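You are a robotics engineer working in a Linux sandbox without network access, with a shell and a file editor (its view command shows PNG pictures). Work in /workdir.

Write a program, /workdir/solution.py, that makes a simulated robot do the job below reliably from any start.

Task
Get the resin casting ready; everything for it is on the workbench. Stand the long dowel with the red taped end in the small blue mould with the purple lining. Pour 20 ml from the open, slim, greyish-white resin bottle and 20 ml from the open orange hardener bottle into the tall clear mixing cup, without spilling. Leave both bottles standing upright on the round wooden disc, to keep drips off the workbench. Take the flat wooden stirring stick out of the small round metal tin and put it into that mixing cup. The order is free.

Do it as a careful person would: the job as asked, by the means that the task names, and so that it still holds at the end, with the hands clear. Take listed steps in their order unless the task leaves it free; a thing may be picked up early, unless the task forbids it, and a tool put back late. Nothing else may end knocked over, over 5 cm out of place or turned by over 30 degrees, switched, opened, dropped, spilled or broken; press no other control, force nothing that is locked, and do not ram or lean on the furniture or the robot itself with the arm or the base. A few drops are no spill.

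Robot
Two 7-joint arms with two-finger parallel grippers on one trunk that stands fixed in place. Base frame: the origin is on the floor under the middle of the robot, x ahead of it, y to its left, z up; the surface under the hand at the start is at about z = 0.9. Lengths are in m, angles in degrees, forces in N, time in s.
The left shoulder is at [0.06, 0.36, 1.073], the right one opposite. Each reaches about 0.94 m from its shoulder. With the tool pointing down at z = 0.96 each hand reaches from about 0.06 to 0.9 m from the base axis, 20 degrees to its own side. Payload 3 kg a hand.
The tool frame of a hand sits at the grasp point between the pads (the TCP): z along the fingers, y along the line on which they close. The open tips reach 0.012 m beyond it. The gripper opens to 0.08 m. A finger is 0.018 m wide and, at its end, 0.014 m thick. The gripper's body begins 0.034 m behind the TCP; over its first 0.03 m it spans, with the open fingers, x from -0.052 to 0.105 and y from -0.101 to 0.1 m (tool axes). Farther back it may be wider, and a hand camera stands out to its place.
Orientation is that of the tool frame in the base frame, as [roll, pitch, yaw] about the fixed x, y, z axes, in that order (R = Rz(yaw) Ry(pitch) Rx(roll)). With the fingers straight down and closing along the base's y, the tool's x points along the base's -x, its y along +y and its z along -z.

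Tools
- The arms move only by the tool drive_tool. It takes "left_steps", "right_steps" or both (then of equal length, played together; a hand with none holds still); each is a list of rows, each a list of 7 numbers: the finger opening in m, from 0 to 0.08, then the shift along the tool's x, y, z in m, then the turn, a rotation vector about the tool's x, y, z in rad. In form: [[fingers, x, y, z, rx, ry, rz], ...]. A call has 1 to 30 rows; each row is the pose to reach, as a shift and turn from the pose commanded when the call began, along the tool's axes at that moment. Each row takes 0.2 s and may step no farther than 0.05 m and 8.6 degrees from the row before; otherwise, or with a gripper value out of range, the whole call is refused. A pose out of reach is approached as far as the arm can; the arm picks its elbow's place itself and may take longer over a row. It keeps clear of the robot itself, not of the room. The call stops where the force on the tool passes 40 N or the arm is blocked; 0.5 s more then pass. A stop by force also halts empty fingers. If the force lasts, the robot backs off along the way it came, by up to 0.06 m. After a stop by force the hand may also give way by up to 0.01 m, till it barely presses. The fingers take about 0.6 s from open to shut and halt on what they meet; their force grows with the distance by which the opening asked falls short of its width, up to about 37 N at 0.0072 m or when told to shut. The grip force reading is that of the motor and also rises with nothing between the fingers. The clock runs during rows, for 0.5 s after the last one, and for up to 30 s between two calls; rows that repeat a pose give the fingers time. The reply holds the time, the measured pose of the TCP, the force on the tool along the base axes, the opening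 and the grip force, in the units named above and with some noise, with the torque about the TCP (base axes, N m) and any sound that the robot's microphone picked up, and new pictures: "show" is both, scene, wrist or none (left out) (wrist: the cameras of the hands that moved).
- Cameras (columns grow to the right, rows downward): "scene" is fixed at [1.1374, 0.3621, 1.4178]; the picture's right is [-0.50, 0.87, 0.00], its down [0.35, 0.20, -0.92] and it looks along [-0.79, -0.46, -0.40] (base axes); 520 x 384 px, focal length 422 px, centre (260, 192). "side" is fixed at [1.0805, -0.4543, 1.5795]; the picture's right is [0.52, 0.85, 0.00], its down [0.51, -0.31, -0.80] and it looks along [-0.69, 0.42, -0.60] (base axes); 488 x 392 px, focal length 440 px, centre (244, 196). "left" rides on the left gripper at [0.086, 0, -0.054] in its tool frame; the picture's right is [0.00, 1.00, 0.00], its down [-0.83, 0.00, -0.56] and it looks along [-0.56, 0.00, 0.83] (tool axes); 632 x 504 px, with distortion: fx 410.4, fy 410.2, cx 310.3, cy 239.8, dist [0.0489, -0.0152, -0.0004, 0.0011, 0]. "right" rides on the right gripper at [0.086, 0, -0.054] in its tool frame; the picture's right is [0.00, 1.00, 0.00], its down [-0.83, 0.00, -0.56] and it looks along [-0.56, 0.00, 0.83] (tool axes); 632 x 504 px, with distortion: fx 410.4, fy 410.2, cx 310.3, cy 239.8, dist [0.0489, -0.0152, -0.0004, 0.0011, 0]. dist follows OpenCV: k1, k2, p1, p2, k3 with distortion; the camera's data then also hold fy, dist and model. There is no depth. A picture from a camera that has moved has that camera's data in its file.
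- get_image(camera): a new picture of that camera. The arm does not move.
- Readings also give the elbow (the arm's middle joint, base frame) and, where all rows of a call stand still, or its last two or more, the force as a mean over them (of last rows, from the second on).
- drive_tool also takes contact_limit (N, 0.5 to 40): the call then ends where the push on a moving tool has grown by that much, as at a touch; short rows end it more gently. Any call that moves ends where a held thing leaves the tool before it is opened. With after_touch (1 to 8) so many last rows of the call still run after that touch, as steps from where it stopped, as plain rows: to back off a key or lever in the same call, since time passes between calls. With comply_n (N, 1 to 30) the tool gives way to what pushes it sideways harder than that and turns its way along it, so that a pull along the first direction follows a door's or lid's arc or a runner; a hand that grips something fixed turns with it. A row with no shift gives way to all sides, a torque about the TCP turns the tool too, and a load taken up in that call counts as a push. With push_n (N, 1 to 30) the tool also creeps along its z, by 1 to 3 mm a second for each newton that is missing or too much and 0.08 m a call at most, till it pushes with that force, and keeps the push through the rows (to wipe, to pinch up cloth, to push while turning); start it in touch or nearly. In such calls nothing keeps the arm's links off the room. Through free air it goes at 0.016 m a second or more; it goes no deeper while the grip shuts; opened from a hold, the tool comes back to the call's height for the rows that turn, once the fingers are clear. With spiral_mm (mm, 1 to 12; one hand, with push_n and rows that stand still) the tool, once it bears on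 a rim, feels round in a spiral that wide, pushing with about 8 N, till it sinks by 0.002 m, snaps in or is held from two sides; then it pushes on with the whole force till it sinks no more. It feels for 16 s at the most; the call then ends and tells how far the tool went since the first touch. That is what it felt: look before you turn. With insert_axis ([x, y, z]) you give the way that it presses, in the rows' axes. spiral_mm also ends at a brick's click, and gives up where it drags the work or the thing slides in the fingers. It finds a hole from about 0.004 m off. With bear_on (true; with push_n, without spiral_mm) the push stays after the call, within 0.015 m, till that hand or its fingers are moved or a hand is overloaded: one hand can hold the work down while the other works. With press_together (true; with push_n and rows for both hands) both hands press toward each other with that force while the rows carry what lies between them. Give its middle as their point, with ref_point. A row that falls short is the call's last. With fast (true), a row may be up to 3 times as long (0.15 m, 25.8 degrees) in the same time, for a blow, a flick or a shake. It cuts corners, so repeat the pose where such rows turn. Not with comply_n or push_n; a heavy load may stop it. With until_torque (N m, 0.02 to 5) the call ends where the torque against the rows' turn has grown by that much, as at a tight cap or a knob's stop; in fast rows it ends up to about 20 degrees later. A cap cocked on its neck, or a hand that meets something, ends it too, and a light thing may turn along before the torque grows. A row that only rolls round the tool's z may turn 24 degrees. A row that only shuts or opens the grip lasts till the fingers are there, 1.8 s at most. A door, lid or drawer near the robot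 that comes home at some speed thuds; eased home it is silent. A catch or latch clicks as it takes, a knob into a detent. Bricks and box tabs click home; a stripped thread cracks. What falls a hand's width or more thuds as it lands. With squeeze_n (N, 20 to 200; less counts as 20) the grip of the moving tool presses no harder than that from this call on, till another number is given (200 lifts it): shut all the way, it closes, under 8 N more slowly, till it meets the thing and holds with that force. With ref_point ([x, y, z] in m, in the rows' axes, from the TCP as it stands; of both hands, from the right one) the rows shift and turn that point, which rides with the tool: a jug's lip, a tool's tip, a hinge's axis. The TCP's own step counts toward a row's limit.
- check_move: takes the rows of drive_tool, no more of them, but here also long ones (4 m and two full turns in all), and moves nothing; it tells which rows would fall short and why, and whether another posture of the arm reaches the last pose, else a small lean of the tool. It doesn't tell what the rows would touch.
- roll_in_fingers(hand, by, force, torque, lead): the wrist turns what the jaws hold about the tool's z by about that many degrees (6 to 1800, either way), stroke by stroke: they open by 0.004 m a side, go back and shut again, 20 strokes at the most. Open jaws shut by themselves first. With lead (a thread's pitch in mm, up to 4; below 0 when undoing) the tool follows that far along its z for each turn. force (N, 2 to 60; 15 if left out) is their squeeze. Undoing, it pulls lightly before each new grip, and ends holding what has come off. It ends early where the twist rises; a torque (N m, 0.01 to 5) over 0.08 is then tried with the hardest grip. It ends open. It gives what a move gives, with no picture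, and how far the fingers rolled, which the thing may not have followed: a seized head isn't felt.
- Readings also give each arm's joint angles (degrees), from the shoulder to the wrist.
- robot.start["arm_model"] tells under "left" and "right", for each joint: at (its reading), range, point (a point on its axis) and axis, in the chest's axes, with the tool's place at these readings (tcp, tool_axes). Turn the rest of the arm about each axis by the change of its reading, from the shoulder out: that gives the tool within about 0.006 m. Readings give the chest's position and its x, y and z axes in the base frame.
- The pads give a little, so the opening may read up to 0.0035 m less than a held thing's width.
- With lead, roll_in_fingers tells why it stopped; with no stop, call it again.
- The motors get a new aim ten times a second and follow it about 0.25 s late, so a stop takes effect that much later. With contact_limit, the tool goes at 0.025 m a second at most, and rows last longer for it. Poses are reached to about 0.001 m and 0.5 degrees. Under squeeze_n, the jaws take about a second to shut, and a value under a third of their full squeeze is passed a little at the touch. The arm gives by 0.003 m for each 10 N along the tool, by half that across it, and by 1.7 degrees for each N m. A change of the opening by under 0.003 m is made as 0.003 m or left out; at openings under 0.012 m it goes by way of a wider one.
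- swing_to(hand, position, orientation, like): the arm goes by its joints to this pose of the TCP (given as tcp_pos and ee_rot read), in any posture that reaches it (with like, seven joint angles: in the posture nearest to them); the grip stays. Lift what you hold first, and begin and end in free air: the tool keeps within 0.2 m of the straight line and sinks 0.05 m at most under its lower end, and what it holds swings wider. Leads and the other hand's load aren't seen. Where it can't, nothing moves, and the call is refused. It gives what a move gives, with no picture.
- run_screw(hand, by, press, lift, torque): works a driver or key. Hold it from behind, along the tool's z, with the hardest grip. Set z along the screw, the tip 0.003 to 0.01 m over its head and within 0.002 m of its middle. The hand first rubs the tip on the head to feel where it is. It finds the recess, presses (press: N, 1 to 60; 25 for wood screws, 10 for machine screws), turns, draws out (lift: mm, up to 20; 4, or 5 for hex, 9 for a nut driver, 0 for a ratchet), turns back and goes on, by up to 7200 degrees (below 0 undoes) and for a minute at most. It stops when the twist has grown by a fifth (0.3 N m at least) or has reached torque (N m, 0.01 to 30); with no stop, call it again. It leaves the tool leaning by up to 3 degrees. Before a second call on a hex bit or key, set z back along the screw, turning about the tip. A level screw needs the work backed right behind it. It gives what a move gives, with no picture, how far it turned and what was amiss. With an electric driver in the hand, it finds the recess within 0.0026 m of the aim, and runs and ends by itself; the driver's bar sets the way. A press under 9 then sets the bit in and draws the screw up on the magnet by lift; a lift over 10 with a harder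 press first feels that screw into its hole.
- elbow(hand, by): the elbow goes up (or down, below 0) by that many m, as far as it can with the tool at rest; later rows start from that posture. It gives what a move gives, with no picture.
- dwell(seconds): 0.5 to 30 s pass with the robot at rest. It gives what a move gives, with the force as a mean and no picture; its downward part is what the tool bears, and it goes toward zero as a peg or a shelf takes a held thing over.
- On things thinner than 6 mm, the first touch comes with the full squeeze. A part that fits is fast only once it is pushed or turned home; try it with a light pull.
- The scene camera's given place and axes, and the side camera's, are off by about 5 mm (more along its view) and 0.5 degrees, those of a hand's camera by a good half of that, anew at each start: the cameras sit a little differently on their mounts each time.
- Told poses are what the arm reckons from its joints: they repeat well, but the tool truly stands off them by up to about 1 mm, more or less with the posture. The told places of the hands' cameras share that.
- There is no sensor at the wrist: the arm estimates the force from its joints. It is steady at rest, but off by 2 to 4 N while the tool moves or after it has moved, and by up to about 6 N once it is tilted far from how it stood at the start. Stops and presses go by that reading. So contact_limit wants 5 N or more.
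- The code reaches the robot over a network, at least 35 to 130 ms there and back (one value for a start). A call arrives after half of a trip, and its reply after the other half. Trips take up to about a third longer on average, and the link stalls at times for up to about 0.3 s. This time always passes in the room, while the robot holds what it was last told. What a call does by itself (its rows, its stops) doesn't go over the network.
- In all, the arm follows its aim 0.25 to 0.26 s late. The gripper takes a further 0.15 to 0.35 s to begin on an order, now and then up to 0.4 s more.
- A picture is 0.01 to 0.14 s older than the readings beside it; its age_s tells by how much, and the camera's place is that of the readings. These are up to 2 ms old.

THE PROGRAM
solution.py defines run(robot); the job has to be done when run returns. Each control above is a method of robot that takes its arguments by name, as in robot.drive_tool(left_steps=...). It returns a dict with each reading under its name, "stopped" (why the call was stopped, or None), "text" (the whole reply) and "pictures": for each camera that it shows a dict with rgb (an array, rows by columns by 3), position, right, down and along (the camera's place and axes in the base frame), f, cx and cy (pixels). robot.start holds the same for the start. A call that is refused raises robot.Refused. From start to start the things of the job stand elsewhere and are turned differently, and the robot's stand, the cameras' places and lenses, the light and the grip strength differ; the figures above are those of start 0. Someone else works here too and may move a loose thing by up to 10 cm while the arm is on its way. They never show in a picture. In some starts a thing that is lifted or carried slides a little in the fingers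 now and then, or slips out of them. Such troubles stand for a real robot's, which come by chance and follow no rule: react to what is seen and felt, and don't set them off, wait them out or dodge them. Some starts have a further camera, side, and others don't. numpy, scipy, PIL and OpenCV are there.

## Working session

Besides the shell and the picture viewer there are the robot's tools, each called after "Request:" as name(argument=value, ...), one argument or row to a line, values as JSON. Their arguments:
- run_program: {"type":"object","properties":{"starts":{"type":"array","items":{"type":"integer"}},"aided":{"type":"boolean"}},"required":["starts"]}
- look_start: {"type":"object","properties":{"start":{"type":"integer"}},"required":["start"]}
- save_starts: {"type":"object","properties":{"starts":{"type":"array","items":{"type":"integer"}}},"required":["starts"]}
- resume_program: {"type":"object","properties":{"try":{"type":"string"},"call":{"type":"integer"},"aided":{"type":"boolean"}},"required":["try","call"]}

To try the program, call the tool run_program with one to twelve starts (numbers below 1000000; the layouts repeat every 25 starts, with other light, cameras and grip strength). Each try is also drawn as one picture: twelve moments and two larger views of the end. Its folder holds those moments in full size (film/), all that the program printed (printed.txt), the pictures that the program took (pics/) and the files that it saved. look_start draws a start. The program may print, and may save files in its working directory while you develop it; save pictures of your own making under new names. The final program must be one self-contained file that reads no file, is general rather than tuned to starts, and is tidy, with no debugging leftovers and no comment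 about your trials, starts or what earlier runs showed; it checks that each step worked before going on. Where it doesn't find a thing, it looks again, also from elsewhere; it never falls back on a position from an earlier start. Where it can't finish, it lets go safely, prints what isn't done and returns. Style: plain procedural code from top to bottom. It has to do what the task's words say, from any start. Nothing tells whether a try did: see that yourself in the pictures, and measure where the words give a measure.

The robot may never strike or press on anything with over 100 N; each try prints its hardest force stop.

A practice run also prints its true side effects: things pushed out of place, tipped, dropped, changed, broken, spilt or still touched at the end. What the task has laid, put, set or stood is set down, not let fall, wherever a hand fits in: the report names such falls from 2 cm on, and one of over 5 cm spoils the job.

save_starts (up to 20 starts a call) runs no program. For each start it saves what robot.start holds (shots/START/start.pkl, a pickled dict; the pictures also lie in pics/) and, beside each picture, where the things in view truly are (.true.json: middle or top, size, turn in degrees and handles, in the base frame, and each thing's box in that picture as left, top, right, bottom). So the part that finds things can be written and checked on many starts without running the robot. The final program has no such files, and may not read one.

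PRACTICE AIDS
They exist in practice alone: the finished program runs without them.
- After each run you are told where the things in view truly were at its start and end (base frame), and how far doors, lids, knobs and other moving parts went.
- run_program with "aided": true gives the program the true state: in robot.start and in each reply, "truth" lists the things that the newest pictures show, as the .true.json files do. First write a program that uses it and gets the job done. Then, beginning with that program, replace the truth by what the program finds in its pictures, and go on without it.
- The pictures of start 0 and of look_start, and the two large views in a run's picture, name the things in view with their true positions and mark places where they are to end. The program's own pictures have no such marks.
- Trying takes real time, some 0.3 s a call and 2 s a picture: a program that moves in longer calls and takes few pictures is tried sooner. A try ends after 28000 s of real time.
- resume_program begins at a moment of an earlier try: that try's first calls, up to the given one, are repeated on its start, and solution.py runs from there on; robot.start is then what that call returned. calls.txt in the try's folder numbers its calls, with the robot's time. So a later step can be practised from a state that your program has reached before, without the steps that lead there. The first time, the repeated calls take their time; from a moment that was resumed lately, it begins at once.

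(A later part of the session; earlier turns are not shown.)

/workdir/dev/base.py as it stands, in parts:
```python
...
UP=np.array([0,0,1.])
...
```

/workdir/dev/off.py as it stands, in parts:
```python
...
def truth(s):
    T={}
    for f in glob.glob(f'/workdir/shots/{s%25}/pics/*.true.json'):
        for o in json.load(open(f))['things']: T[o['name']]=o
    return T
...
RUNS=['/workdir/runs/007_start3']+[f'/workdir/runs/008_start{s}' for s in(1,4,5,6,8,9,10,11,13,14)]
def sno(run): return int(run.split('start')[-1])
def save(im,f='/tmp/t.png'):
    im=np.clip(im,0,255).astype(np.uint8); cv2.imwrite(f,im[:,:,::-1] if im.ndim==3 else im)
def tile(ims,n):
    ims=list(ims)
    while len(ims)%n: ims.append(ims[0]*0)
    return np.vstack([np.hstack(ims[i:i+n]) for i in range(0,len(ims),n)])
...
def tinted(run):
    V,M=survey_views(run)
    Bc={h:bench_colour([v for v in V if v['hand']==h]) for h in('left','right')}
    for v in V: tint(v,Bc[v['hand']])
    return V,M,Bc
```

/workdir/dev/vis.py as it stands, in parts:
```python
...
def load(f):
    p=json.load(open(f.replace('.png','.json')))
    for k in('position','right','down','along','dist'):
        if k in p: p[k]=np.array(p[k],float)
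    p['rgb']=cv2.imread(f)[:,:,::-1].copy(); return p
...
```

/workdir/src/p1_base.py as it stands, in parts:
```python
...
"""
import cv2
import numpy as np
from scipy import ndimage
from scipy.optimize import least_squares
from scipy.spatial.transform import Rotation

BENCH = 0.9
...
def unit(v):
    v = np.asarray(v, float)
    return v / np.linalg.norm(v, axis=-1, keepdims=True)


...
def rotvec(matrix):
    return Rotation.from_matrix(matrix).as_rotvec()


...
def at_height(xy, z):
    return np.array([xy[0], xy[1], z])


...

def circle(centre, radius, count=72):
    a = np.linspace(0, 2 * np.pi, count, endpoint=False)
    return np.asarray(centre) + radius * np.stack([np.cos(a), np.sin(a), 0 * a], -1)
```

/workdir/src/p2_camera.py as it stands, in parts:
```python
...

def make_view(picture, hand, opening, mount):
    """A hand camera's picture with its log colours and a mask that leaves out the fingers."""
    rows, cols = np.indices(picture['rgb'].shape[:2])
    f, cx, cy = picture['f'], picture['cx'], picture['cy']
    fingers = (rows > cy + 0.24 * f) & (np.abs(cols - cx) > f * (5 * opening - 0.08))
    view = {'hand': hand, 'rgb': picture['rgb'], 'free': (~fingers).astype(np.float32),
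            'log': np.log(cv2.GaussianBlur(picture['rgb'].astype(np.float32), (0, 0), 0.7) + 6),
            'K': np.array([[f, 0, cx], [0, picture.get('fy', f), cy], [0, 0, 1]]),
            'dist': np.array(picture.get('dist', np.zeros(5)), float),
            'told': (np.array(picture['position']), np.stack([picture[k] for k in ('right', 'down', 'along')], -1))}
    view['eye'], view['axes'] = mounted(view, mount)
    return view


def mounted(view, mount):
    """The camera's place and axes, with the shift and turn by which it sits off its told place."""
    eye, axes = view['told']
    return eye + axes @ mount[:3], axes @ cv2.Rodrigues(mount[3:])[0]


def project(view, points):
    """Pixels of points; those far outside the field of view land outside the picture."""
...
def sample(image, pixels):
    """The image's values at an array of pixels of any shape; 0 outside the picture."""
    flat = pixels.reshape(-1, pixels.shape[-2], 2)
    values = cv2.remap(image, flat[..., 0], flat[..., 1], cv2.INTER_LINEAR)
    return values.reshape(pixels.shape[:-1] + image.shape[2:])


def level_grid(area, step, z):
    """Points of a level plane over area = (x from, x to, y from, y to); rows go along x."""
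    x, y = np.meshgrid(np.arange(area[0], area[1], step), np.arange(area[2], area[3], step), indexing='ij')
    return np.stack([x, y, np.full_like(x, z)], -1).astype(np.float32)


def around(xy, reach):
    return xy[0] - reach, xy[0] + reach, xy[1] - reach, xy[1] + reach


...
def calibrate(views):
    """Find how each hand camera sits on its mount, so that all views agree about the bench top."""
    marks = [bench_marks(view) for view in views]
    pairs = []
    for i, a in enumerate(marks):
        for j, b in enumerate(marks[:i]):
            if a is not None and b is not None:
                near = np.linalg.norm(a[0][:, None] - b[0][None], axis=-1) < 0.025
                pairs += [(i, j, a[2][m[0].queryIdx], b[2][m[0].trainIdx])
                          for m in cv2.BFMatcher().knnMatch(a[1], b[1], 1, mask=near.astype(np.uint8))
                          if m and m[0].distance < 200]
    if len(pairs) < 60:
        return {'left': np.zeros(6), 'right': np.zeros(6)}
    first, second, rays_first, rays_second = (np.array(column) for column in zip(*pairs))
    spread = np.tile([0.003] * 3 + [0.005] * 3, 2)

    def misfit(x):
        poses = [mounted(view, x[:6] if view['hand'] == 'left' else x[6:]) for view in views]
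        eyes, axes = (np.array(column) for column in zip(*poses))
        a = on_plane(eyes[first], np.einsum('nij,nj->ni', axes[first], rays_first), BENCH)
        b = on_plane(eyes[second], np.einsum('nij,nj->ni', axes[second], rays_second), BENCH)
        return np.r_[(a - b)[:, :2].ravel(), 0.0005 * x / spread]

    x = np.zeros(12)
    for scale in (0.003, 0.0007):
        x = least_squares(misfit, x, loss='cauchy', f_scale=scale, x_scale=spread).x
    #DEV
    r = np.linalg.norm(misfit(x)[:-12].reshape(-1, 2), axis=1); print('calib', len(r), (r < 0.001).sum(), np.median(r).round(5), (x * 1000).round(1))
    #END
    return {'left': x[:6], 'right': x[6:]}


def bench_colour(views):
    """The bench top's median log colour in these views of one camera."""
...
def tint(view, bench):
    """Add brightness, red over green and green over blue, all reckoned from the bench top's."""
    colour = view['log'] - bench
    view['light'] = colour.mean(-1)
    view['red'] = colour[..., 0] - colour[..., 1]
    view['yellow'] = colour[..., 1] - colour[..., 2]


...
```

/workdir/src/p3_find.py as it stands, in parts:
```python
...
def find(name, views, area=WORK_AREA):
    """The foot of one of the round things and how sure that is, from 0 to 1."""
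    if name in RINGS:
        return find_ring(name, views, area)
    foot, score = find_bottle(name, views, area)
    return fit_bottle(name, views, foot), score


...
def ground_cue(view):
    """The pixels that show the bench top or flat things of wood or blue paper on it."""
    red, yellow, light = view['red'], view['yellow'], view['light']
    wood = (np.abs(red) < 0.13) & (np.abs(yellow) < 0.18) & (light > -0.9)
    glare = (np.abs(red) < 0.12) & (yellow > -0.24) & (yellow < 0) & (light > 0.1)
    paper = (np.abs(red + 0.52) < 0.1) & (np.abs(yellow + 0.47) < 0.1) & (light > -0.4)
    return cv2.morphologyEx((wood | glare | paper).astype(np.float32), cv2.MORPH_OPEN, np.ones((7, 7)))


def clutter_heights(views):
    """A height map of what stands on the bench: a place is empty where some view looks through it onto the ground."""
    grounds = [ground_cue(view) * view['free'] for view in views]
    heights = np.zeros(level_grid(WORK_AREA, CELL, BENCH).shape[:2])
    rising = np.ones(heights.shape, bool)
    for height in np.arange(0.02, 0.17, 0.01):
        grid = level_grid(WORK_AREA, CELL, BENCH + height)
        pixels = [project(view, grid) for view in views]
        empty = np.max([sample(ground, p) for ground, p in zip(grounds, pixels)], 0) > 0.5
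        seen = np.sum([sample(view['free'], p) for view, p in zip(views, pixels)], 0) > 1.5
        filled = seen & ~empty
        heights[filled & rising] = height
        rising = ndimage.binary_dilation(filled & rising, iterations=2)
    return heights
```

```bash
cd /workdir && cat dev/e3.py dev/e4.py dev/e5.py; python3 - <<'E'
import pickle,json,numpy as np
s=pickle.load(open('shots/0/start.pkl','rb'))
print(s.keys())
print(json.dumps(s['arm_model'],default=lambda a:np.array(a).tolist()))
import glob
T={}
for f in glob.glob('shots/0/pics/*.true.json'):
    for o in json.load(open(f))['things']: T[o['name']]=o
for k,o in T.items(): print({a:b for a,b in o.items() if a!='box'})
E
```

```text
def show(*names):
    pic('scene')
    for n in names: print(truth(n,B.img))
def run(robot):
    init(robot)
    m=np.array(truth('silicone mould')['centre']); cup=np.array(truth('mixing cup')['centre'])
    s=truth('stirring stick'); c=np.array(s['centre']); az=80
    u=rot(UP,az)@np.array([np.cos(np.radians(63)),0,np.sin(np.radians(63))])
    z=-u; x=-unit(np.cross(u,UP)); R=np.c_[x,np.cross(z,x),z]
    G=c+u*0.045
    move('left',G+u*0.08,R,grip=0.025); pic('left'); move('left',G,R,v=0.01); pic('left'); grip('left',0); pic('left'); print(B.last['left_gripper_width'])
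    move('left',G+u*0.1,R,v=0.015); show('stirring stick','stick tin')
    move('left',np.r_[cup[:2],1.13],aim(0,90)); pic('left')
    move('left',np.r_[cup[:2],1.006],v=0.01); pic('left'); grip('left',0.015); move('left',np.r_[cup[:2],1.2]); show('stirring stick','mixing cup')
    d=truth('taped dowel'); a=d['yaw']; u=rot(UP,a)[:,0]; G=np.array(d['centre'])-0.07*u; G[2]=0.9035
    R=aim(a+180,115)
    move('left',G+[0,0,0.25],aim(0,90)); 
    R=aim(a,70)
    R=aim(a,65,True)
    print(R)
    swing('left',G+[0,0,0.2],R); print(B.last['left_joint angles'])
    move('left',G+[0,0,0.03],R,grip=0.03); pic('left')
    move('left',G+[0,0,-0.005],R,v=0.005,contact_limit=6); print(meas('left')[0],B.last['left_wrist_force']); 
    move('left',meas('left')[0]+[0,0,0.002],R); grip('left',0); pic('left'); print(B.last['left_gripper_width'])
    p=B.cmd['left'][0]; foot=R.T@(G+0.19*u-p)
    move('left',p+[0,0,0.25],R); show('taped dowel')
    pp,S=cam_pose(m+[0.02,-0.22,0.16],m+[0,0,0.05],180); move('right',pp,S)
    F=np.r_[m[:2],0.98]; S=aim(-90,25)
    swing('left',F-S@foot+[0,0,0.1],S); print(B.last['left_joint angles']); move('left',F-S@foot,S); pic('right');show('taped dowel')
    F=np.r_[m[:2],0.905]; move('left',F-S@foot,S,v=0.005,contact_limit=5); pic('right');show('taped dowel','silicone mould'); print(B.last['left_wrist_force'])
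    F=meas('left')[0]+S@foot+[0,0,0.003]
    move('left',F-S@foot,S)
    F=F+[0,0.008,0]; S=aim(-90,50); move('left',F-S@foot,S,w=2); pic('right');show('taped dowel','silicone mould')
    grip('left',0.03); robot.dwell(seconds=2); pic('right'); show('taped dowel','silicone mould')
    move('left',B.cmd['left'][0]-0.08*S[:,2]); robot.dwell(seconds=10); pic('right'); show('taped dowel','silicone mould')
def run(robot):
    init(robot); h='right'; A=arm(robot.start,h); q=A['at']; log=[]
    W=[([0.5,-0.2,1.25],0,90),([0.45,-0.3,1.25],60,70),([0.45,-0.3,1.15],120,40),([0.4,-0.35,1.1],150,40),([0.6,-0.15,1.2],100,40),([0.6,-0.15,1.15],100,90),([0.6,-0.15,1.15],100,130),([0.6,-0.15,1.2],100,40),
       ([0.75,-0.15,1.2],30,40),([0.8,-0.15,1.1],10,40),([0.65,-0.1,1.2],40,40),([0.65,-0.1,1.15],40,90),([0.65,-0.1,1.15],40,130),([0.65,-0.1,1.2],40,40),([0.4,-0.35,1.15],110,40)]
    p0,a0,t0=B.cmd[h][0],0,90
    for p,a,t in W:
        L=[(np.array(p0)+(np.array(p)-p0)*k,aim(a0+(a-a0)*k,t0+(t-t0)*k)) for k in np.linspace(0.1,1,10)]
        path(h,L); q0=q
        for P,R in L:
            q2=ik(A,P,R,q); q=q if q2 is None else q2
        print(np.round(np.degrees(q)),B.last[h+'_joint angles'])
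        log.append((L,B.last[h+'_joint angles']))
        q=np.radians(B.last[h+'_joint angles'])
        p0,a0,t0=np.array(p),a,t
    robot.dwell(seconds=5); r=robot.dwell(seconds=1);print(r[h+'_joint angles'])
    r=robot.check_move(right_steps=[[0.08,0,0,0.3,0,0,0],[0.08,0,0,0.9,0,0,0]]); print({k:v for k,v in r.items() if k!='truth'})
    pickle.dump(log,open('log.pkl','wb'))
def run(robot):
    init(robot)
    move('left',[0.35,0.55,1.35],aim(0,90),v=0.045,w=8)
    for h,s in(('right',-1),('left',1)):
        V=[(0.42,0.38,0,110),(0.58,0.32,0,100),(0.52,0.42,-90,90),(0.58,0.05,0,105),(0.52,0.05,70,90),(0.42,0.1,0,110)] if s<0 else \
          [(0.40,0.45,0,115),(0.56,0.35,0,115),(0.45,0.48,-90,100),(0.56,0.1,0,105),(0.42,0.2,70,100),(0.40,0.2,0,115)]
        for x,y,az,t in V:
            move(h,[x,s*y,1.28],aim(s*az,t),v=0.045,w=8,show='wrist')
        move(h,[0.35,s*0.55,1.35],aim(0,90),v=0.045,w=8)
dict_keys(['stopped', 'text', 'clock', 'left_tcp_pos', 'left_ee_rot', 'left_wrist_force', 'left_ft_torque', 'left_gripper_width', 'left_finger_force', 'left_joint angles', 'left_elbow', 'right_tcp_pos', 'right_ee_rot', 'right_wrist_force', 'right_ft_torque', 'right_gripper_width', 'right_finger_force', 'right_joint angles', 'right_elbow', 'chest position', 'chest axes', 'pictures', 'arm_model'])
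{"left": {"at": [15.38, -9.73, 6.3, 90.83, 1.02, 98.84, 21.76], "range": [[-164.0, 164.0], [-99.0, 99.0], [-164.0, 164.0], [6.0, 174.0], [-164.0, 164.0], [-33.0, 179.0], [-209.0, 119.0]], "point": [[0.06, 0.36, 0.0], [0.06, 0.36, 0.0], [0.0085, 0.3742, 0.3115], [0.084, 0.344, 0.3253], [0.4241, 0.2066, 0.4658], [0.4241, 0.2066, 0.4658], [0.5059, 0.1741, 0.3588]], "axis": [[0.0, 0.0, -1.0], [0.2652, 0.9642, 0.0], [0.163, -0.0448, -0.9856], [0.3679, 0.9297, 0.0186], [-0.9178, 0.3662, -0.1537], [0.3705, 0.9289, 0.001], [-0.0004, -0.0009, 1.0]], "slides": [false, false, false, false, false, false, false], "tcp": [0.5059, 0.1742, 0.2588], "tool_axes": [[-1.0, -0.0003, -0.0004], [-0.0003, 1.0, 0.0009], [0.0004, 0.0009, -1.0]]}, "right": {"at": [3.24, -1.69, 0.04, 94.93, 0.02, 86.8, 3.26], "range": [[-164.0, 164.0], [-99.0, 99.0], [-164.0, 164.0], [6.0, 174.0], [-164.0, 164.0], [-33.0, 179.0], [-209.0, 119.0]], "point": [[0.06, -0.36, 0.0], [0.06, -0.36, 0.0], [0.0507, -0.3605, 0.3159], [0.1331, -0.3558, 0.3183], [0.5205, -0.3336, 0.3789], [0.5205, -0.3336, 0.3789], [0.6082, -0.3285, 0.2718]], "axis": [[0.0, 0.0, 1.0], [-0.0565, 0.9984, 0.0], [-0.0294, -0.0017, 0.9996], [-0.0572, 0.9984, 0.0], [0.9968, 0.0571, -0.0567], [-0.0572, 0.9984, 0.0003], [-0.0009, 0.0002, -1.0]], "slides": [false, false, false, false, false, false, false], "tcp": [0.6081, -0.3285, 0.1718], "tool_axes": [[-1.0, -0.0003, 0.0009], [-0.0003, 1.0, 0.0002], [-0.0009, 0.0002, -1.0]]}}
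{'name': 'taped dowel', 'centre': [0.362, 0.282, 0.903], 'size': [0.24, 0.007, 0.007], 'yaw': -7.0, 'tilt': 0, 'foot_top_z': [0.9, 0.907]}
{'name': 'silicone mould', 'centre': [0.398, 0.103, 0.931], 'size': [0.048, 0.048, 0.038], 'yaw': 90.0, 'tilt': 0, 'foot_top_z': [0.912, 0.95]}
{'name': 'resin bottle', 'centre': [0.436, -0.185, 0.96], 'size': [0.042, 0.042, 0.12], 'yaw': 2.0, 'tilt': 0, 'foot_top_z': [0.9, 1.019]}
{'name': 'mixing cup', 'centre': [0.623, -0.085, 0.947], 'size': [0.074, 0.073, 0.095], 'yaw': 90.0, 'tilt': 0, 'foot_top_z': [0.9, 0.995]}
{'name': 'round table top', 'centre': [0.4, -0.337, 0.909], 'size': [0.22, 0.22, 0.018], 'yaw': -4.0, 'tilt': 0, 'foot_top_z': [0.9, 0.918]}
{'name': 'hardener bottle', 'centre': [0.629, -0.399, 0.96], 'size': [0.042, 0.042, 0.12], 'yaw': -150.0, 'tilt': 0, 'foot_top_z': [0.9, 1.019]}
{'name': 'stirring stick', 'centre': [0.571, 0.231, 0.954], 'size': [0.114, 0.01, 0.002], 'yaw': 85.0, 'tilt': 63, 'foot_top_z': [0.904, 1.005]}
{'name': 'bottle cap', 'centre': [0.7, -0.37, 0.908], 'size': [0.027, 0.027, 0.016], 'yaw': 90.0, 'tilt': 0, 'foot_top_z': [0.9, 0.916]}
{'name': 'resin box lid', 'centre': [0.424, 0.379, 1.042], 'handles': [[0.414, 0.385, 1.053]], 'moves': 'turns', 'axis': [0.5, 0.87, 0.0], 'pivot': [0.443, 0.368, 1.027], 'now': 36.5, 'shut_open': [0.0, 170.0]}
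{'name': 'putty scrap', 'centre': [0.636, -0.194, 0.901], 'size': [0.02, 0.007, 0.002], 'yaw': 62.0, 'tilt': 0, 'foot_top_z': [0.9, 0.902]}
{'name': 'masking tape', 'centre': [0.65, -0.5, 0.917], 'size': [0.112, 0.112, 0.034], 'yaw': 90.0, 'tilt': 0, 'foot_top_z': [0.9, 0.934]}
{'name': 'stick tin', 'centre': [0.56, 0.22, 0.934], 'size': [0.054, 0.054, 0.068], 'yaw': 90.0, 'tilt': 0, 'foot_top_z': [0.9, 0.968]}
{'name': 'putty plug', 'centre': [0.771, 0.145, 1.007], 'size': [0.035, 0.034, 0.026], 'yaw': 90.0, 'tilt': 0, 'foot_top_z': [0.994, 1.02]}
{'name': 'measuring cup', 'centre': [0.569, 0.132, 0.916], 'size': [0.042, 0.042, 0.032], 'yaw': -120.0, 'tilt': 0, 'foot_top_z': [0.9, 0.932]}
{'name': 'crumpled cling film', 'centre': [0.398, 0.098, 0.918], 'corners': [[0.36, 0.106, 0.913], [0.404, 0.058, 0.913], [0.443, 0.096, 0.918], [0.394, 0.145, 0.912]], 'top_z': 0.939}
```

View /workdir/start0/pics/000_scene.png

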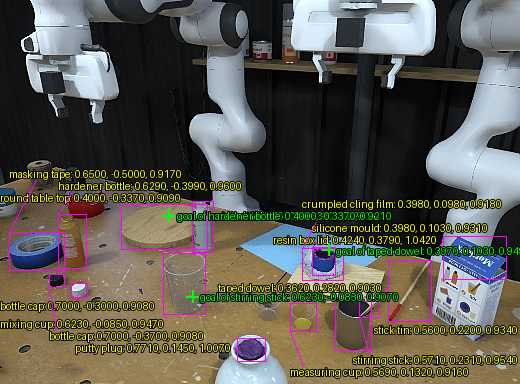

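View /workdir/runs/004_start0/film.png

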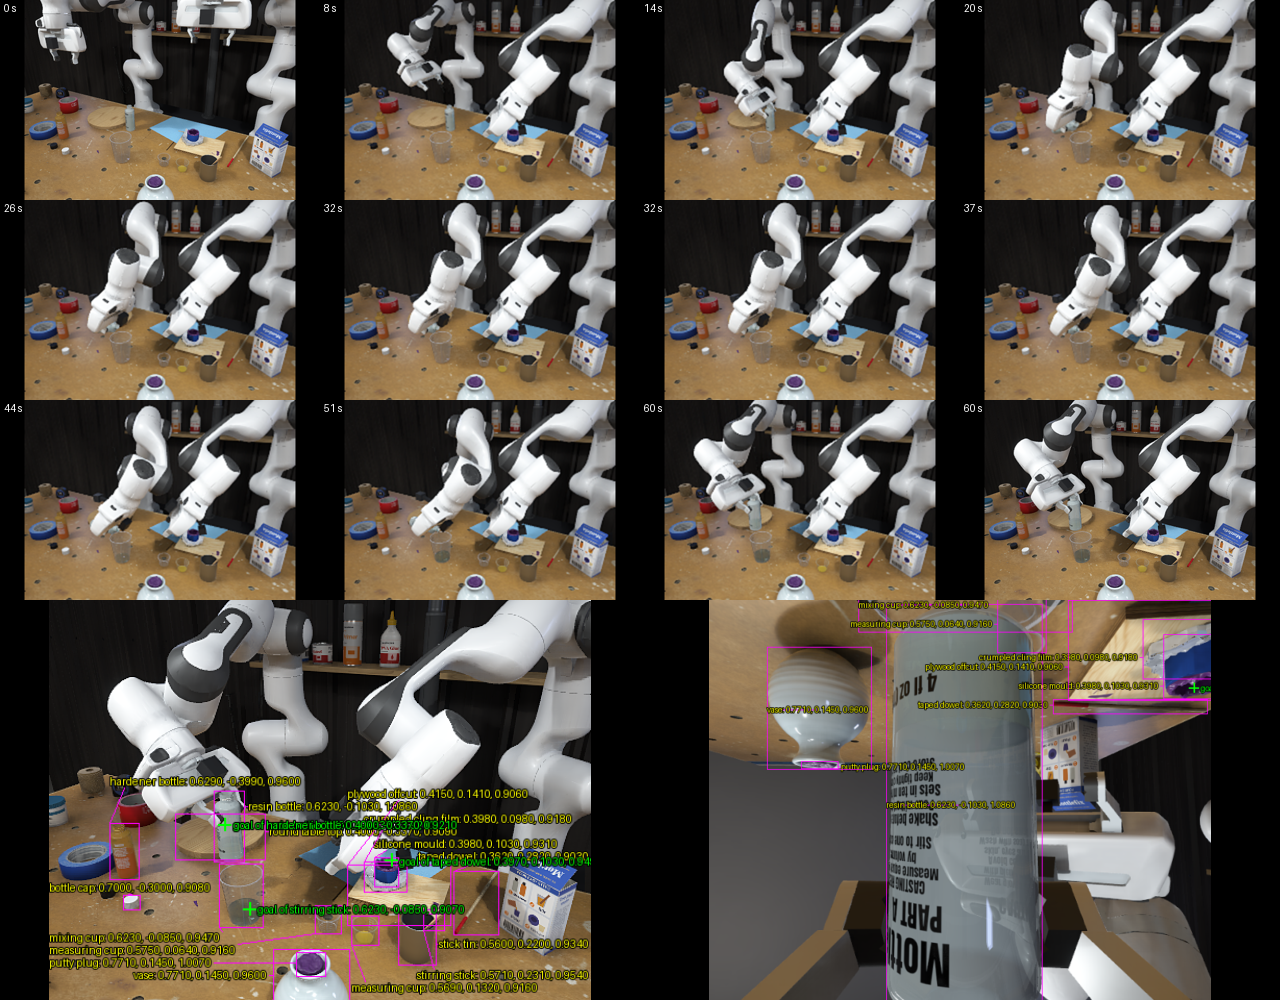

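```bash
cd /workdir && python3 - <<'E'
s=open('src/p3_find.py').read()
i=s.index('def clutter_heights')
s=s[:i]+'''def clutter_heights(views):
    """A height map of what stands on the bench: a place is empty where some view looks through it onto the ground."""
    floor = level_grid(WORK_AREA, CELL, BENCH)
    grounds = [ground_cue(view) * view['free'] for view in views]
    bare = np.sum([sample(ground, project(view, floor)) for view, ground in zip(views, grounds)], 0) > 1.5
    outline = cv2.convexHull(cv2.findNonZero(ndimage.binary_opening(bare, iterations=3).astype(np.uint8)))
    bench = cv2.erode(cv2.fillConvexPoly(np.zeros(bare.shape, np.float32), outline, 1), np.ones((3, 3)))
    heights, rising = np.zeros(bare.shape), bench > 0
    for height in np.arange(0.02, 0.17, 0.01):
        grid = floor + height * UP
        empty, seen = np.zeros((2,) + bare.shape)
        for view, ground in zip(views, grounds):
            pixels = project(view, grid)
            behind = grid + (grid - view['eye']) * height / (view['eye'][2] - BENCH - height)
            cells = ((behind - floor[0, 0])[..., 1::-1] / CELL).astype(np.float32)
            empty += sample(ground, pixels)
            seen += sample(view['free'], pixels) * sample(bench, cells)
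        filled = rising & (seen > 1.5) & (empty < 0.5)
        heights[filled] = height
        rising = ndimage.binary_dilation(filled, iterations=2)
    return heights
'''
open('src/p3_find.py','w').write(s)
E
cat > /tmp/h.py <<'E'
exec(open('/workdir/dev/off.py').read())
ims=[]
for run in RUNS[:6]:
    V,M,Bc=tinted(run); t=time.time(); H=clutter_heights(V); print(time.time()-t)
    im=cv2.applyColorMap((H/0.16*255).astype(np.uint8),cv2.COLORMAP_JET)[:,:,::-1].copy()
    im=cv2.resize(im,None,fx=2.2,fy=2.2,interpolation=cv2.INTER_NEAREST)
    for k,o in truth(sno(run)).items():
        if 'size' in o and o['foot_top_z'][1]>0.925:
            c=o['centre']; cv2.circle(im,(int((c[1]+0.7)/CELL*2.2),int((c[0]-0.15)/CELL*2.2)),int(o['size'][0]/2/CELL*2.2),(255,255,255))
    ims.append(im)
save(tile(ims,2))
E
python3 /tmp/h.py
```

```text
0.9405174255371094
0.9850678443908691
0.9474122524261475
0.9556634426116943
0.9429569244384766
0.9541151523590088
```

View /tmp/t.png

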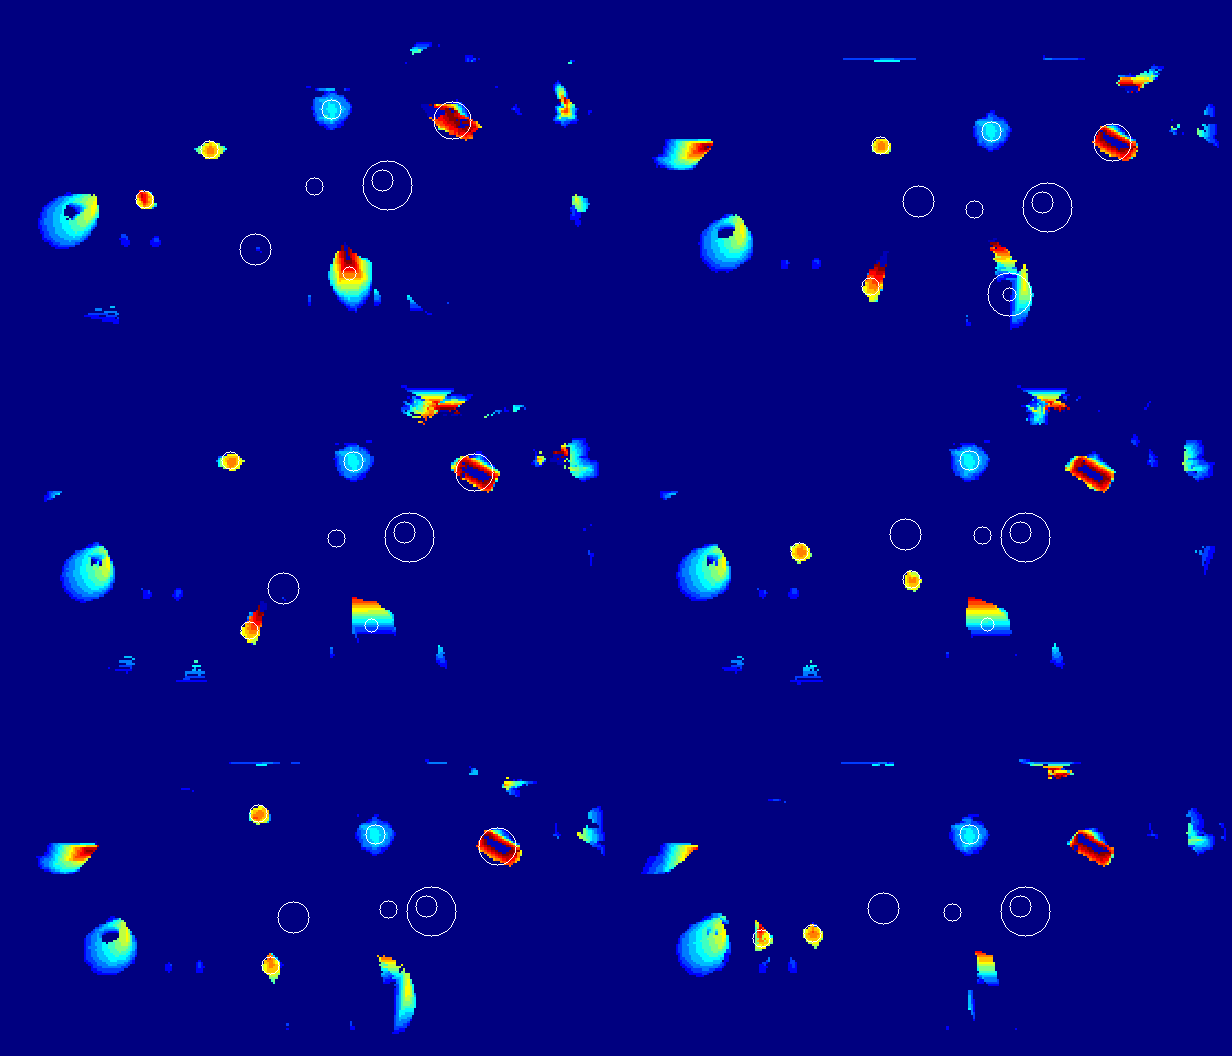

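```bash
cd /workdir && cat > /tmp/h.py <<'E'
exec(open('/workdir/dev/off.py').read())
V,M,Bc=tinted(RUNS[2])
ims=[]
for v in V[6:]:
    im=v['rgb'].copy(); g=ground_cue(v)>0
    im[~g]=(im[~g]*0.6+np.array([0,100,0]))
    for p in project(v,np.array([[0.2,0.25,0.9],[0.2,0.25,1.0]])): cv2.circle(im,tuple(int(a) for a in p),5,(255,0,0),2)
    ims.append(cv2.resize(im,None,fx=0.65,fy=0.65))
save(tile(ims,3))
E
python3 /tmp/h.py
```

```text
(no output)
```

View /tmp/t.png

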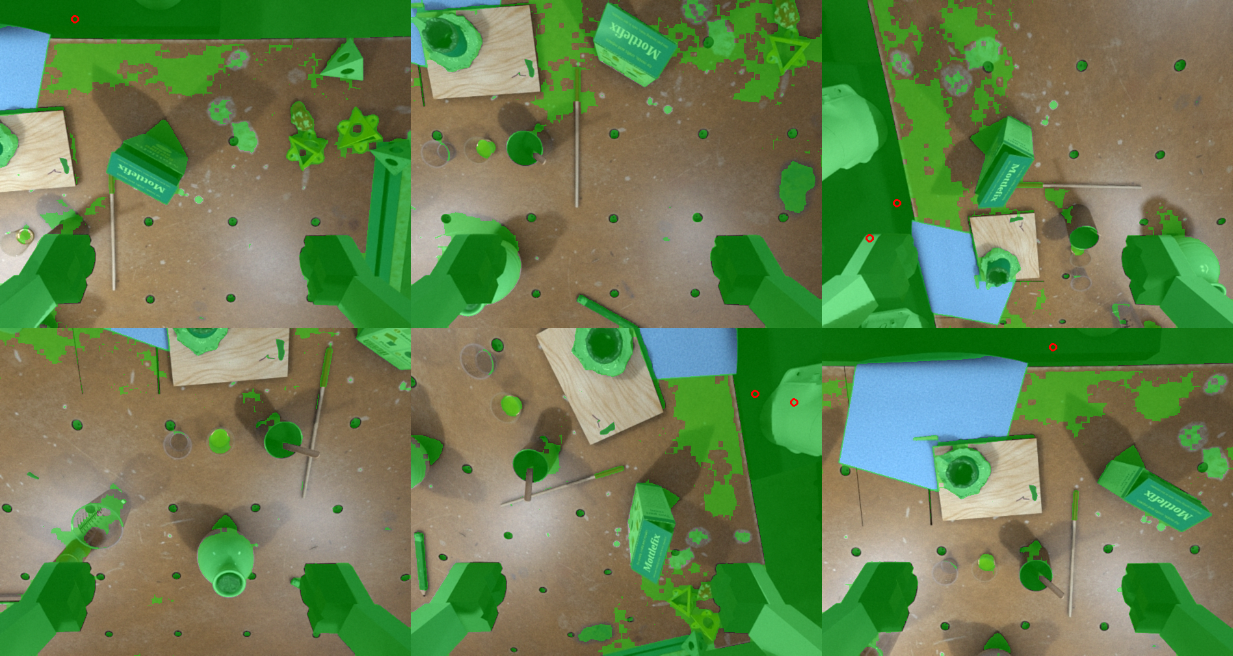

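```bash
cd /workdir && cat > /tmp/h.py <<'E'
exec(open('/workdir/dev/off.py').read())
for run in RUNS:
    V,M,Bc=tinted(run); T=truth(sno(run)); m=np.array(T['silicone mould']['centre'])
    g=level_grid((m[0]-0.14,m[0]-0.07,m[1]+0.12,m[1]+0.35),0.003,0.9)
    R=[]
    for v in V[6:]:
        p=project(v,g); ok=sample(v['free'],p)>0.99
        R.append(np.stack([sample(v[k],p)[ok] for k in('red','yellow','light')],-1))
    R=np.vstack(R); print(sno(run),np.percentile(R,[5,50,95],axis=0).T.round(2).tolist())
E
python3 /tmp/h.py
```

```text
3 [[0.04, 0.06, 0.07], [0.09, 0.16, 0.2], [-0.54, -0.26, -0.1]]
1 [[0.05, 0.1, 0.11], [0.08, 0.17, 0.23], [-0.51, -0.2, -0.06]]
4 [[0.05, 0.07, 0.09], [0.11, 0.18, 0.23], [-0.51, -0.27, -0.11]]
5 [[0.02, 0.06, 0.08], [0.06, 0.16, 0.22], [-0.59, -0.25, -0.1]]
6 [[0.06, 0.1, 0.12], [0.07, 0.17, 0.23], [-0.61, -0.3, -0.08]]
8 [[0.06, 0.1, 0.11], [0.08, 0.18, 0.24], [-0.56, -0.26, -0.11]]
9 [[0.04, 0.07, 0.09], [0.08, 0.16, 0.21], [-0.67, -0.26, -0.13]]
10 [[0.04, 0.08, 0.1], [0.08, 0.18, 0.23], [-0.6, -0.25, -0.04]]
11 [[0.02, 0.06, 0.08], [0.06, 0.17, 0.22], [-0.54, -0.23, -0.09]]
13 [[0.06, 0.08, 0.09], [0.12, 0.18, 0.23], [-0.53, -0.27, -0.06]]
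14 [[0.06, 0.08, 0.1], [0.11, 0.17, 0.22], [-0.57, -0.29, -0.09]]
```

```bash
cd /workdir && python3 - <<'E'
s=open('src/p3_find.py').read()
s=s.replace("wood = (np.abs(red) < 0.13) & (np.abs(yellow) < 0.18) & (light > -0.9)","wood = (np.abs(red - 0.01) < 0.14) & (np.abs(yellow - 0.06) < 0.24) & (light > -0.9)")
open('src/p3_find.py','w').write(s)

s=open('src/p2_camera.py').read()
s=s.replace('''def make_view(picture, hand, opening, mount):''','''def make_view(picture, opening, mount):''')
s=s.replace("view = {'hand': hand, 'rgb'","view = {'rgb'")
s=s.replace('''"""Find how each hand camera sits on its mount, so that all views agree about the bench top."""''','''"""Find how a hand camera sits on its mount, so that all its views agree about the bench top."""''')
s=s.replace("return {'left': np.zeros(6), 'right': np.zeros(6)}","return np.zeros(6)")
s=s.replace("spread = np.tile([0.003] * 3 + [0.005] * 3, 2)","spread = np.repeat([0.003, 0.005], 3)")
s=s.replace('''        poses = [mounted(view, x[:6] if view['hand'] == 'left' else x[6:]) for view in views]
        eyes, axes = (np.array(column) for column in zip(*poses))
''','''        eyes, axes = (np.array(column) for column in zip(*[mounted(view, x) for view in views]))
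''')
s=s.replace("x = np.zeros(12)","x = np.zeros(6)").replace("misfit(x)[:-12]","misfit(x)[:-6]")
s=s.replace("    return {'left': x[:6], 'right': x[6:]}","    return x")
open('src/p2_camera.py','w').write(s)

s=open('src/p1_base.py').read()
s=s.replace("import cv2\n","from types import SimpleNamespace\n\nimport cv2\n").replace("from scipy.spatial.transform","from scipy.spatial import cKDTree\nfrom scipy.spatial.transform")
s=s.replace('''def circle(centre''','''def frame(position, axes):
    """A pose as a 4 x 4 matrix."""
    pose = np.eye(4)
    pose[:3, :3], pose[:3, 3] = axes, position
    return pose


def shifted(pose, by):
    return frame(pose[:3, 3] + by, pose[:3, :3])


def raised(pose, z):
    return frame(at_height(pose[:3, 3], z), pose[:3, :3])


def carried(pose, points):
    """Points given in a pose's own axes, in the axes in which that pose is given."""
    return np.asarray(points) @ pose[:3, :3].T + pose[:3, 3]


def gap(a, b):
    """The distance and the angle between two poses."""
    return np.linalg.norm(a[:3, 3] - b[:3, 3]), np.degrees(np.linalg.norm(rotvec(a[:3, :3].T @ b[:3, :3])))


def in_steps(path, length, angle):
    """The poses that lead from a path's first pose through the others, in steps of at most this length and angle."""
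    poses = []
    for a, b in zip(path, path[1:]):
        count = max(1, int(np.ceil(max(np.divide(gap(a, b), (length, angle))) - 1e-6)))
        shift, spin = b[:3, 3] - a[:3, 3], rotvec(a[:3, :3].T @ b[:3, :3])
        poses += [frame(a[:3, 3] + k * shift, a[:3, :3] @ cv2.Rodrigues(k * spin)[0]) for k in np.arange(1, count + 1) / count]
    return poses


def circle(centre''')
open('src/p1_base.py','w').write(s)
E
cat > src/p4_plan.py <<'E'

# ---------------------------------------------------------------- planning

def box_shell(*spans):
    """Points on the faces of a box, given by its spans along x, y and z."""
    points = np.stack(np.meshgrid(*[np.linspace(a, b, int((b - a) / 0.014) + 2) for a, b in spans]), -1).reshape(-1, 3)
    return points[np.isclose(points[..., None], spans).any((1, 2))]


def column(foot, radius, height):
    """Points on the wall and top of an upright cylinder."""
    wall = [circle(foot + h * UP, radius, int(700 * radius)) for h in np.arange(height, 0, -0.01)]
    top = [circle(foot + height * UP, r, int(700 * r) + 1) for r in np.arange(0, radius, 0.012)]
    return np.vstack(wall + top)


# The gripper's body, its plug, the camera with its stalk, and the wrist, in the tool's axes.
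HAND = np.vstack([box_shell((-0.028, 0.028), (-0.101, 0.101), (-0.11, -0.035)),
                  box_shell((-0.055, -0.028), (-0.02, 0.02), (-0.085, -0.042)),
                  box_shell((0.072, 0.115), (-0.022, 0.022), (-0.095, -0.048)),
                  box_shell((0.028, 0.072), (-0.015, 0.015), (-0.11, -0.075)),
                  circle([0, 0, -0.11], 0.088, 36), circle([0, 0, -0.15], 0.088, 36),
                  *[circle([0, 0, z], 0.05, 18) for z in np.arange(-0.29, -0.16, 0.03)]])


def arm_model(start, hand):
    """An arm's joints as twists in the base frame, with its tool's pose at the joint angles 'at'."""
    told = start['arm_model'][hand]
    chest = frame(start['chest position'], np.array(start['chest axes']).T)
    points, axes = carried(chest, told['point']), unit(told['axis']) @ chest[:3, :3].T
    twists = np.zeros((7, 4, 4))
    twists[:, :3, :3], twists[:, :3, 3] = np.cross(np.eye(3), axes[:, None]), np.cross(points, axes)
    tool = chest @ frame(told['tcp'], Rotation.from_matrix(np.array(told['tool_axes']).T).as_matrix())
    return SimpleNamespace(at=np.radians(told['at']), limits=np.radians(told['range']).T, twists=twists, tool=tool,
                           points=np.c_[points, np.ones(7)], axes=np.c_[axes, np.zeros(7)])


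def forward(arm, joints):
    """The tool's pose, and a point and the axis of each joint."""
    angle = (joints - arm.at)[:, None, None]
    links = np.eye(4) + np.sin(angle) * arm.twists + (1 - np.cos(angle)) * arm.twists @ arm.twists
    for i in range(1, 7):
        links[i] = links[i - 1] @ links[i]
    return links[6] @ arm.tool, *(np.einsum('nij,nj->ni', links[:, :3], v) for v in (arm.points, arm.axes))


def inverse(arm, pose, joints):
    """Joint angles near the given ones that bring the tool to a pose, or None."""
    low, high = arm.limits
    for _ in range(40):
        tool, points, axes = forward(arm, joints)
        error = np.concatenate([pose[:3, 3] - tool[:3, 3], 0.3 * cv2.Rodrigues(pose[:3, :3] @ tool[:3, :3].T)[0][:, 0]])
        if np.abs(error).max() < 0.001:
            return joints
        jacobian = np.hstack([np.cross(axes, tool[:3, 3] - points), 0.3 * axes]).T
        freedom = np.clip(np.minimum(joints - low, high - joints) / 0.5, 0.02, 1)
        step = freedom * (jacobian.T @ np.linalg.solve((jacobian * freedom) @ jacobian.T + 1e-4 * np.eye(6), error))
        joints = np.clip(joints + step * min(1, 0.4 / np.abs(step).max()), low + 0.03, high - 0.03)
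    return None


def postures(arm, pose):
    """Some sets of joint angles, all with the elbow raised, that bring the tool to a pose."""
    seeds = [np.radians([-0.8 * swivel, 0, swivel, 110, 0, 80, arm.limits[:, 6].mean() * 180 / np.pi + roll])
             for swivel in (-45, 0, 45) for roll in (-70, 70)]
    found = []
    for joints in (inverse(arm, pose, seed) for seed in seeds):
        if joints is not None and all(np.abs(joints - other).max() > 0.3 for other in found):
            found.append(joints)
    return found


def hand_room(poses, obstacles, load):
    """The least distance of the hand and its load from the obstacles, and of the hand from the bench top."""
    shape = np.vstack([HAND, load])
    points = np.array([carried(pose, shape) for pose in poses])
    distance = obstacles.query(points.reshape(-1, 3), distance_upper_bound=0.04)[0].min()
    return min(distance, 0.01 + points[:, :len(HAND), 2].min() - BENCH, 0.04)


def rehearse(arm, joints, poses, obstacles):
    """How far, at the least, the joints stay from their limits and the links from the obstacles along these poses."""
    slack, centres = 180.0, []
    for pose in poses:
        joints = inverse(arm, pose, joints)
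        if joints is None:
            return 0.0, 0.0
        unstretched = joints[3] - np.radians(30)
        slack = min(slack, np.degrees(min(unstretched, *(joints - arm.limits[0]), *(arm.limits[1] - joints))))
        elbow, wrist = forward(arm, joints)[1][3:5]
        centres.append([elbow, 0.5 * (elbow + wrist), wrist])
    centres = np.array(centres)
    distances = np.minimum(obstacles.query(centres)[0], centres[..., 2] - BENCH)
    return slack, (distances - [0.08, 0.08, 0.12]).min()


def ranked(arm, paths, obstacles, joints=None, load=np.zeros((0, 3))):
    """The paths that the arm can follow without touching anything, best first, as (merit, key, posture at the start).

    paths maps keys to lists of poses. Without joints, the arm may take any posture at a path's start."""
    found = []
    for key, path in paths.items():
        poses = in_steps(path, 0.03, 12)
        room = hand_room(poses, obstacles, load)
        if room < 0.006:
            continue
        for start in postures(arm, path[0]) if joints is None else [joints]:
            slack, link_room = rehearse(arm, start, poses, obstacles)
            if slack > 5 and link_room > 0.006:
                found.append((1 / (20 / slack + 0.03 / min(room, link_room)), key, start))
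    return sorted(found, key=lambda entry: -entry[0])
E
cat > dev/off.py <<'E'
import json,glob,pickle,os,sys,time
for f in sorted(glob.glob('/workdir/src/p*.py')): exec(compile(open(f).read(),f,'exec'))
np.set_printoptions(precision=4,suppress=True,linewidth=200)
def loadpic(f):
    p=json.load(open(f.replace('.png','.json')))
    for k in('position','right','down','along','dist'):
        if k in p: p[k]=np.array(p[k],float)
    p['rgb']=cv2.imread(f)[:,:,::-1].copy(); return p
def truth(s):
    T={}
    for f in glob.glob(f'/workdir/shots/{s%25}/pics/*.true.json'):
        for o in json.load(open(f))['things']: T[o['name']]=o
    return T
def start_of(s): return pickle.load(open(f'/workdir/shots/{s%25}/start.pkl','rb'))
def sno(run): return int(run.split('start')[-1])
def save(im,f='/tmp/t.png'):
    im=np.clip(im,0,255).astype(np.uint8); cv2.imwrite(f,im[:,:,::-1] if im.ndim==3 else im)
def tile(ims,n):
    ims=list(ims)
    while len(ims)%n: ims.append(ims[0]*0)
    return np.vstack([np.hstack(ims[i:i+n]) for i in range(0,len(ims),n)])
NAMES={'cup':'mixing cup','disc':'round table top','tin':'stick tin','mould':'silicone mould','resin':'resin bottle','hardener':'hardener bottle'}
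OLD=['/workdir/runs/007_start3']+[f'/workdir/runs/008_start{s}' for s in(1,4,5,6,8,9,10,11,13,14)]
def first_survey(run,hand,n=8):
    fs=sorted(f for f in glob.glob(run+f'/pics/*_{hand}.png') if '000_' not in f)[:n]
    V=[make_view(loadpic(f),0.08,np.zeros(6)) for f in fs]
    c='/workdir/dev/cache_'+os.path.basename(run)+hand+'.pkl'
    if os.path.exists(c): M=pickle.load(open(c,'rb'))
    else: M=calibrate(V); pickle.dump(M,open(c,'wb'))
    for v in V: v['eye'],v['axes']=mounted(v,M)
    B=bench_colour(V)
    for v in V: tint(v,B)
    return V,M,B
E
rm dev/cache_*
cat > /tmp/h.py <<'E'
exec(open('/workdir/dev/off.py').read())
for run in OLD[:5]:
    T=truth(sno(run))
    for hand,names in(('right',('cup','resin','hardener','disc')),('left',('tin','mould','cup'))):
        V,M,B=first_survey(run,hand,6)
        for n in names:
            if NAMES[n] in T:
                c=np.array(T[NAMES[n]]['centre']); p,sc=find(n,V,around(c,0.05)); print(' ',n,((p-c)[:2]*1000).round(1),round(sc,2),end='')
        print()
for s in range(0,15,3): print([start_of(s)['arm_model'][h]['at'] for h in('left','right')], start_of(s)['left_tcp_pos'],start_of(s)['right_tcp_pos'])
E
python3 /tmp/h.py
```

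```text
calib 583 373 0.00068 [ 2.   1.1 -1.8 -0.   2.8  2.4]
  cup [-0.5 -0.5] 1.39  resin [ 0.7 -1.3] 0.92  hardener [-0.7  0.7] 0.82  disc [0.5 0.5] 0.66
calib 577 360 0.0008 [ 2.6  1.4  0.1 -2.9  0.9 -2.7]
  tin [0. 0.] 0.66  mould [-1.  1.] 0.6  cup [-1.5 -1.5] 0.19
calib 709 352 0.001 [ 2.1 -0.1 -2.1 -1.2 10.4 -1.4]
  cup [-0.5  0.5] 1.22  resin [-0.3  0.3] 0.83  hardener [-0.   0.3] 0.84  disc [ 0.5 -1. ] 0.83
calib 643 263 0.0018 [-1.   1.1  6.6 -4.1 -0.9 -4.5]
  tin [0. 1.] 0.65  mould [0. 1.] 0.83  cup [-0.5  0.5] 0.57
calib 861 405 0.00111 [-0.1 -1.3 -0.1  0.1 -1.6 -2.4]
  cup [0.5 0.5] 1.32  resin [ 0.3 -0.3] 0.89  hardener [0.7 0.7] 0.81  disc [0.5 0.5] 0.83
calib 552 277 0.001 [ 1.7  0.3  1.  -2.3 -1.6  0.1]
  tin [1. 1.] 0.66  mould [0. 2.] 0.79  cup [-0.5  1.5] 0.42
calib 565 243 0.00128 [-1.3 -1.   0.1 -8.  -2.  -0.9]
  cup [-0.5  0.5] 1.37  resin [-0.3 -0.3] 0.9  hardener [-0.3  0.7] 0.77  disc [0.5 0.5] 0.83
calib 605 270 0.00137 [-2.   1.2  1.  -7.7  0.7 -1. ]
  tin [ 0. -1.] 0.66  mould [ 0. -1.] 0.81  cup [-0.5 -0.5] 0.62
calib 579 262 0.00112 [-0.6 -1.9 -0.9 -2.7  2.8  0.8]
  cup [-0.5  0.5] 1.43  resin [-0.7 -0. ] 0.98  hardener [-0.7 -0. ] 0.84  disc [0.5 0.5] 0.79
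calib 607 270 0.00128 [ 1.3 -0.5 -5.6 -1.3 -1.7 -0.1]
  tin [0. 0.] 0.63  mould [-0. -1.] 0.82  cup [-1.5 -0.5] 0.53
[[15.38, -9.73, 6.3, 90.83, 1.02, 98.84, 21.76], [3.24, -1.69, 0.04, 94.93, 0.02, 86.8, 3.26]] [0.506, 0.1741, 1.3319] [0.6082, -0.3285, 1.2447]
[[15.58, -13.03, 11.81, 95.7, 2.66, 97.06, 27.48], [7.67, -27.34, 7.75, 108.44, 3.59, 98.68, 15.16]] [0.4683, 0.1269, 1.321] [0.4247, -0.2352, 1.3237]
[[7.76, -12.52, 8.08, 94.72, 1.74, 97.71, 15.91], [14.46, 1.84, 4.96, 85.04, -0.17, 93.12, 19.41]] [0.5088, 0.2196, 1.3253] [0.5881, -0.1749, 1.2827]
[[17.74, -14.53, 11.18, 107.49, 2.79, 86.84, 28.37], [1.5, -24.64, 3.72, 115.63, 1.57, 88.97, 4.83]] [0.4709, 0.1153, 1.2528] [0.4747, -0.3136, 1.2631]
[[19.59, 0.73, 9.13, 79.75, -0.1, 99.57, 28.71], [5.74, -29.53, 6.5, 124.08, 3.24, 85.44, 11.03]] [0.5335, 0.1016, 1.3257] [0.4421, -0.2623, 1.2314]
```

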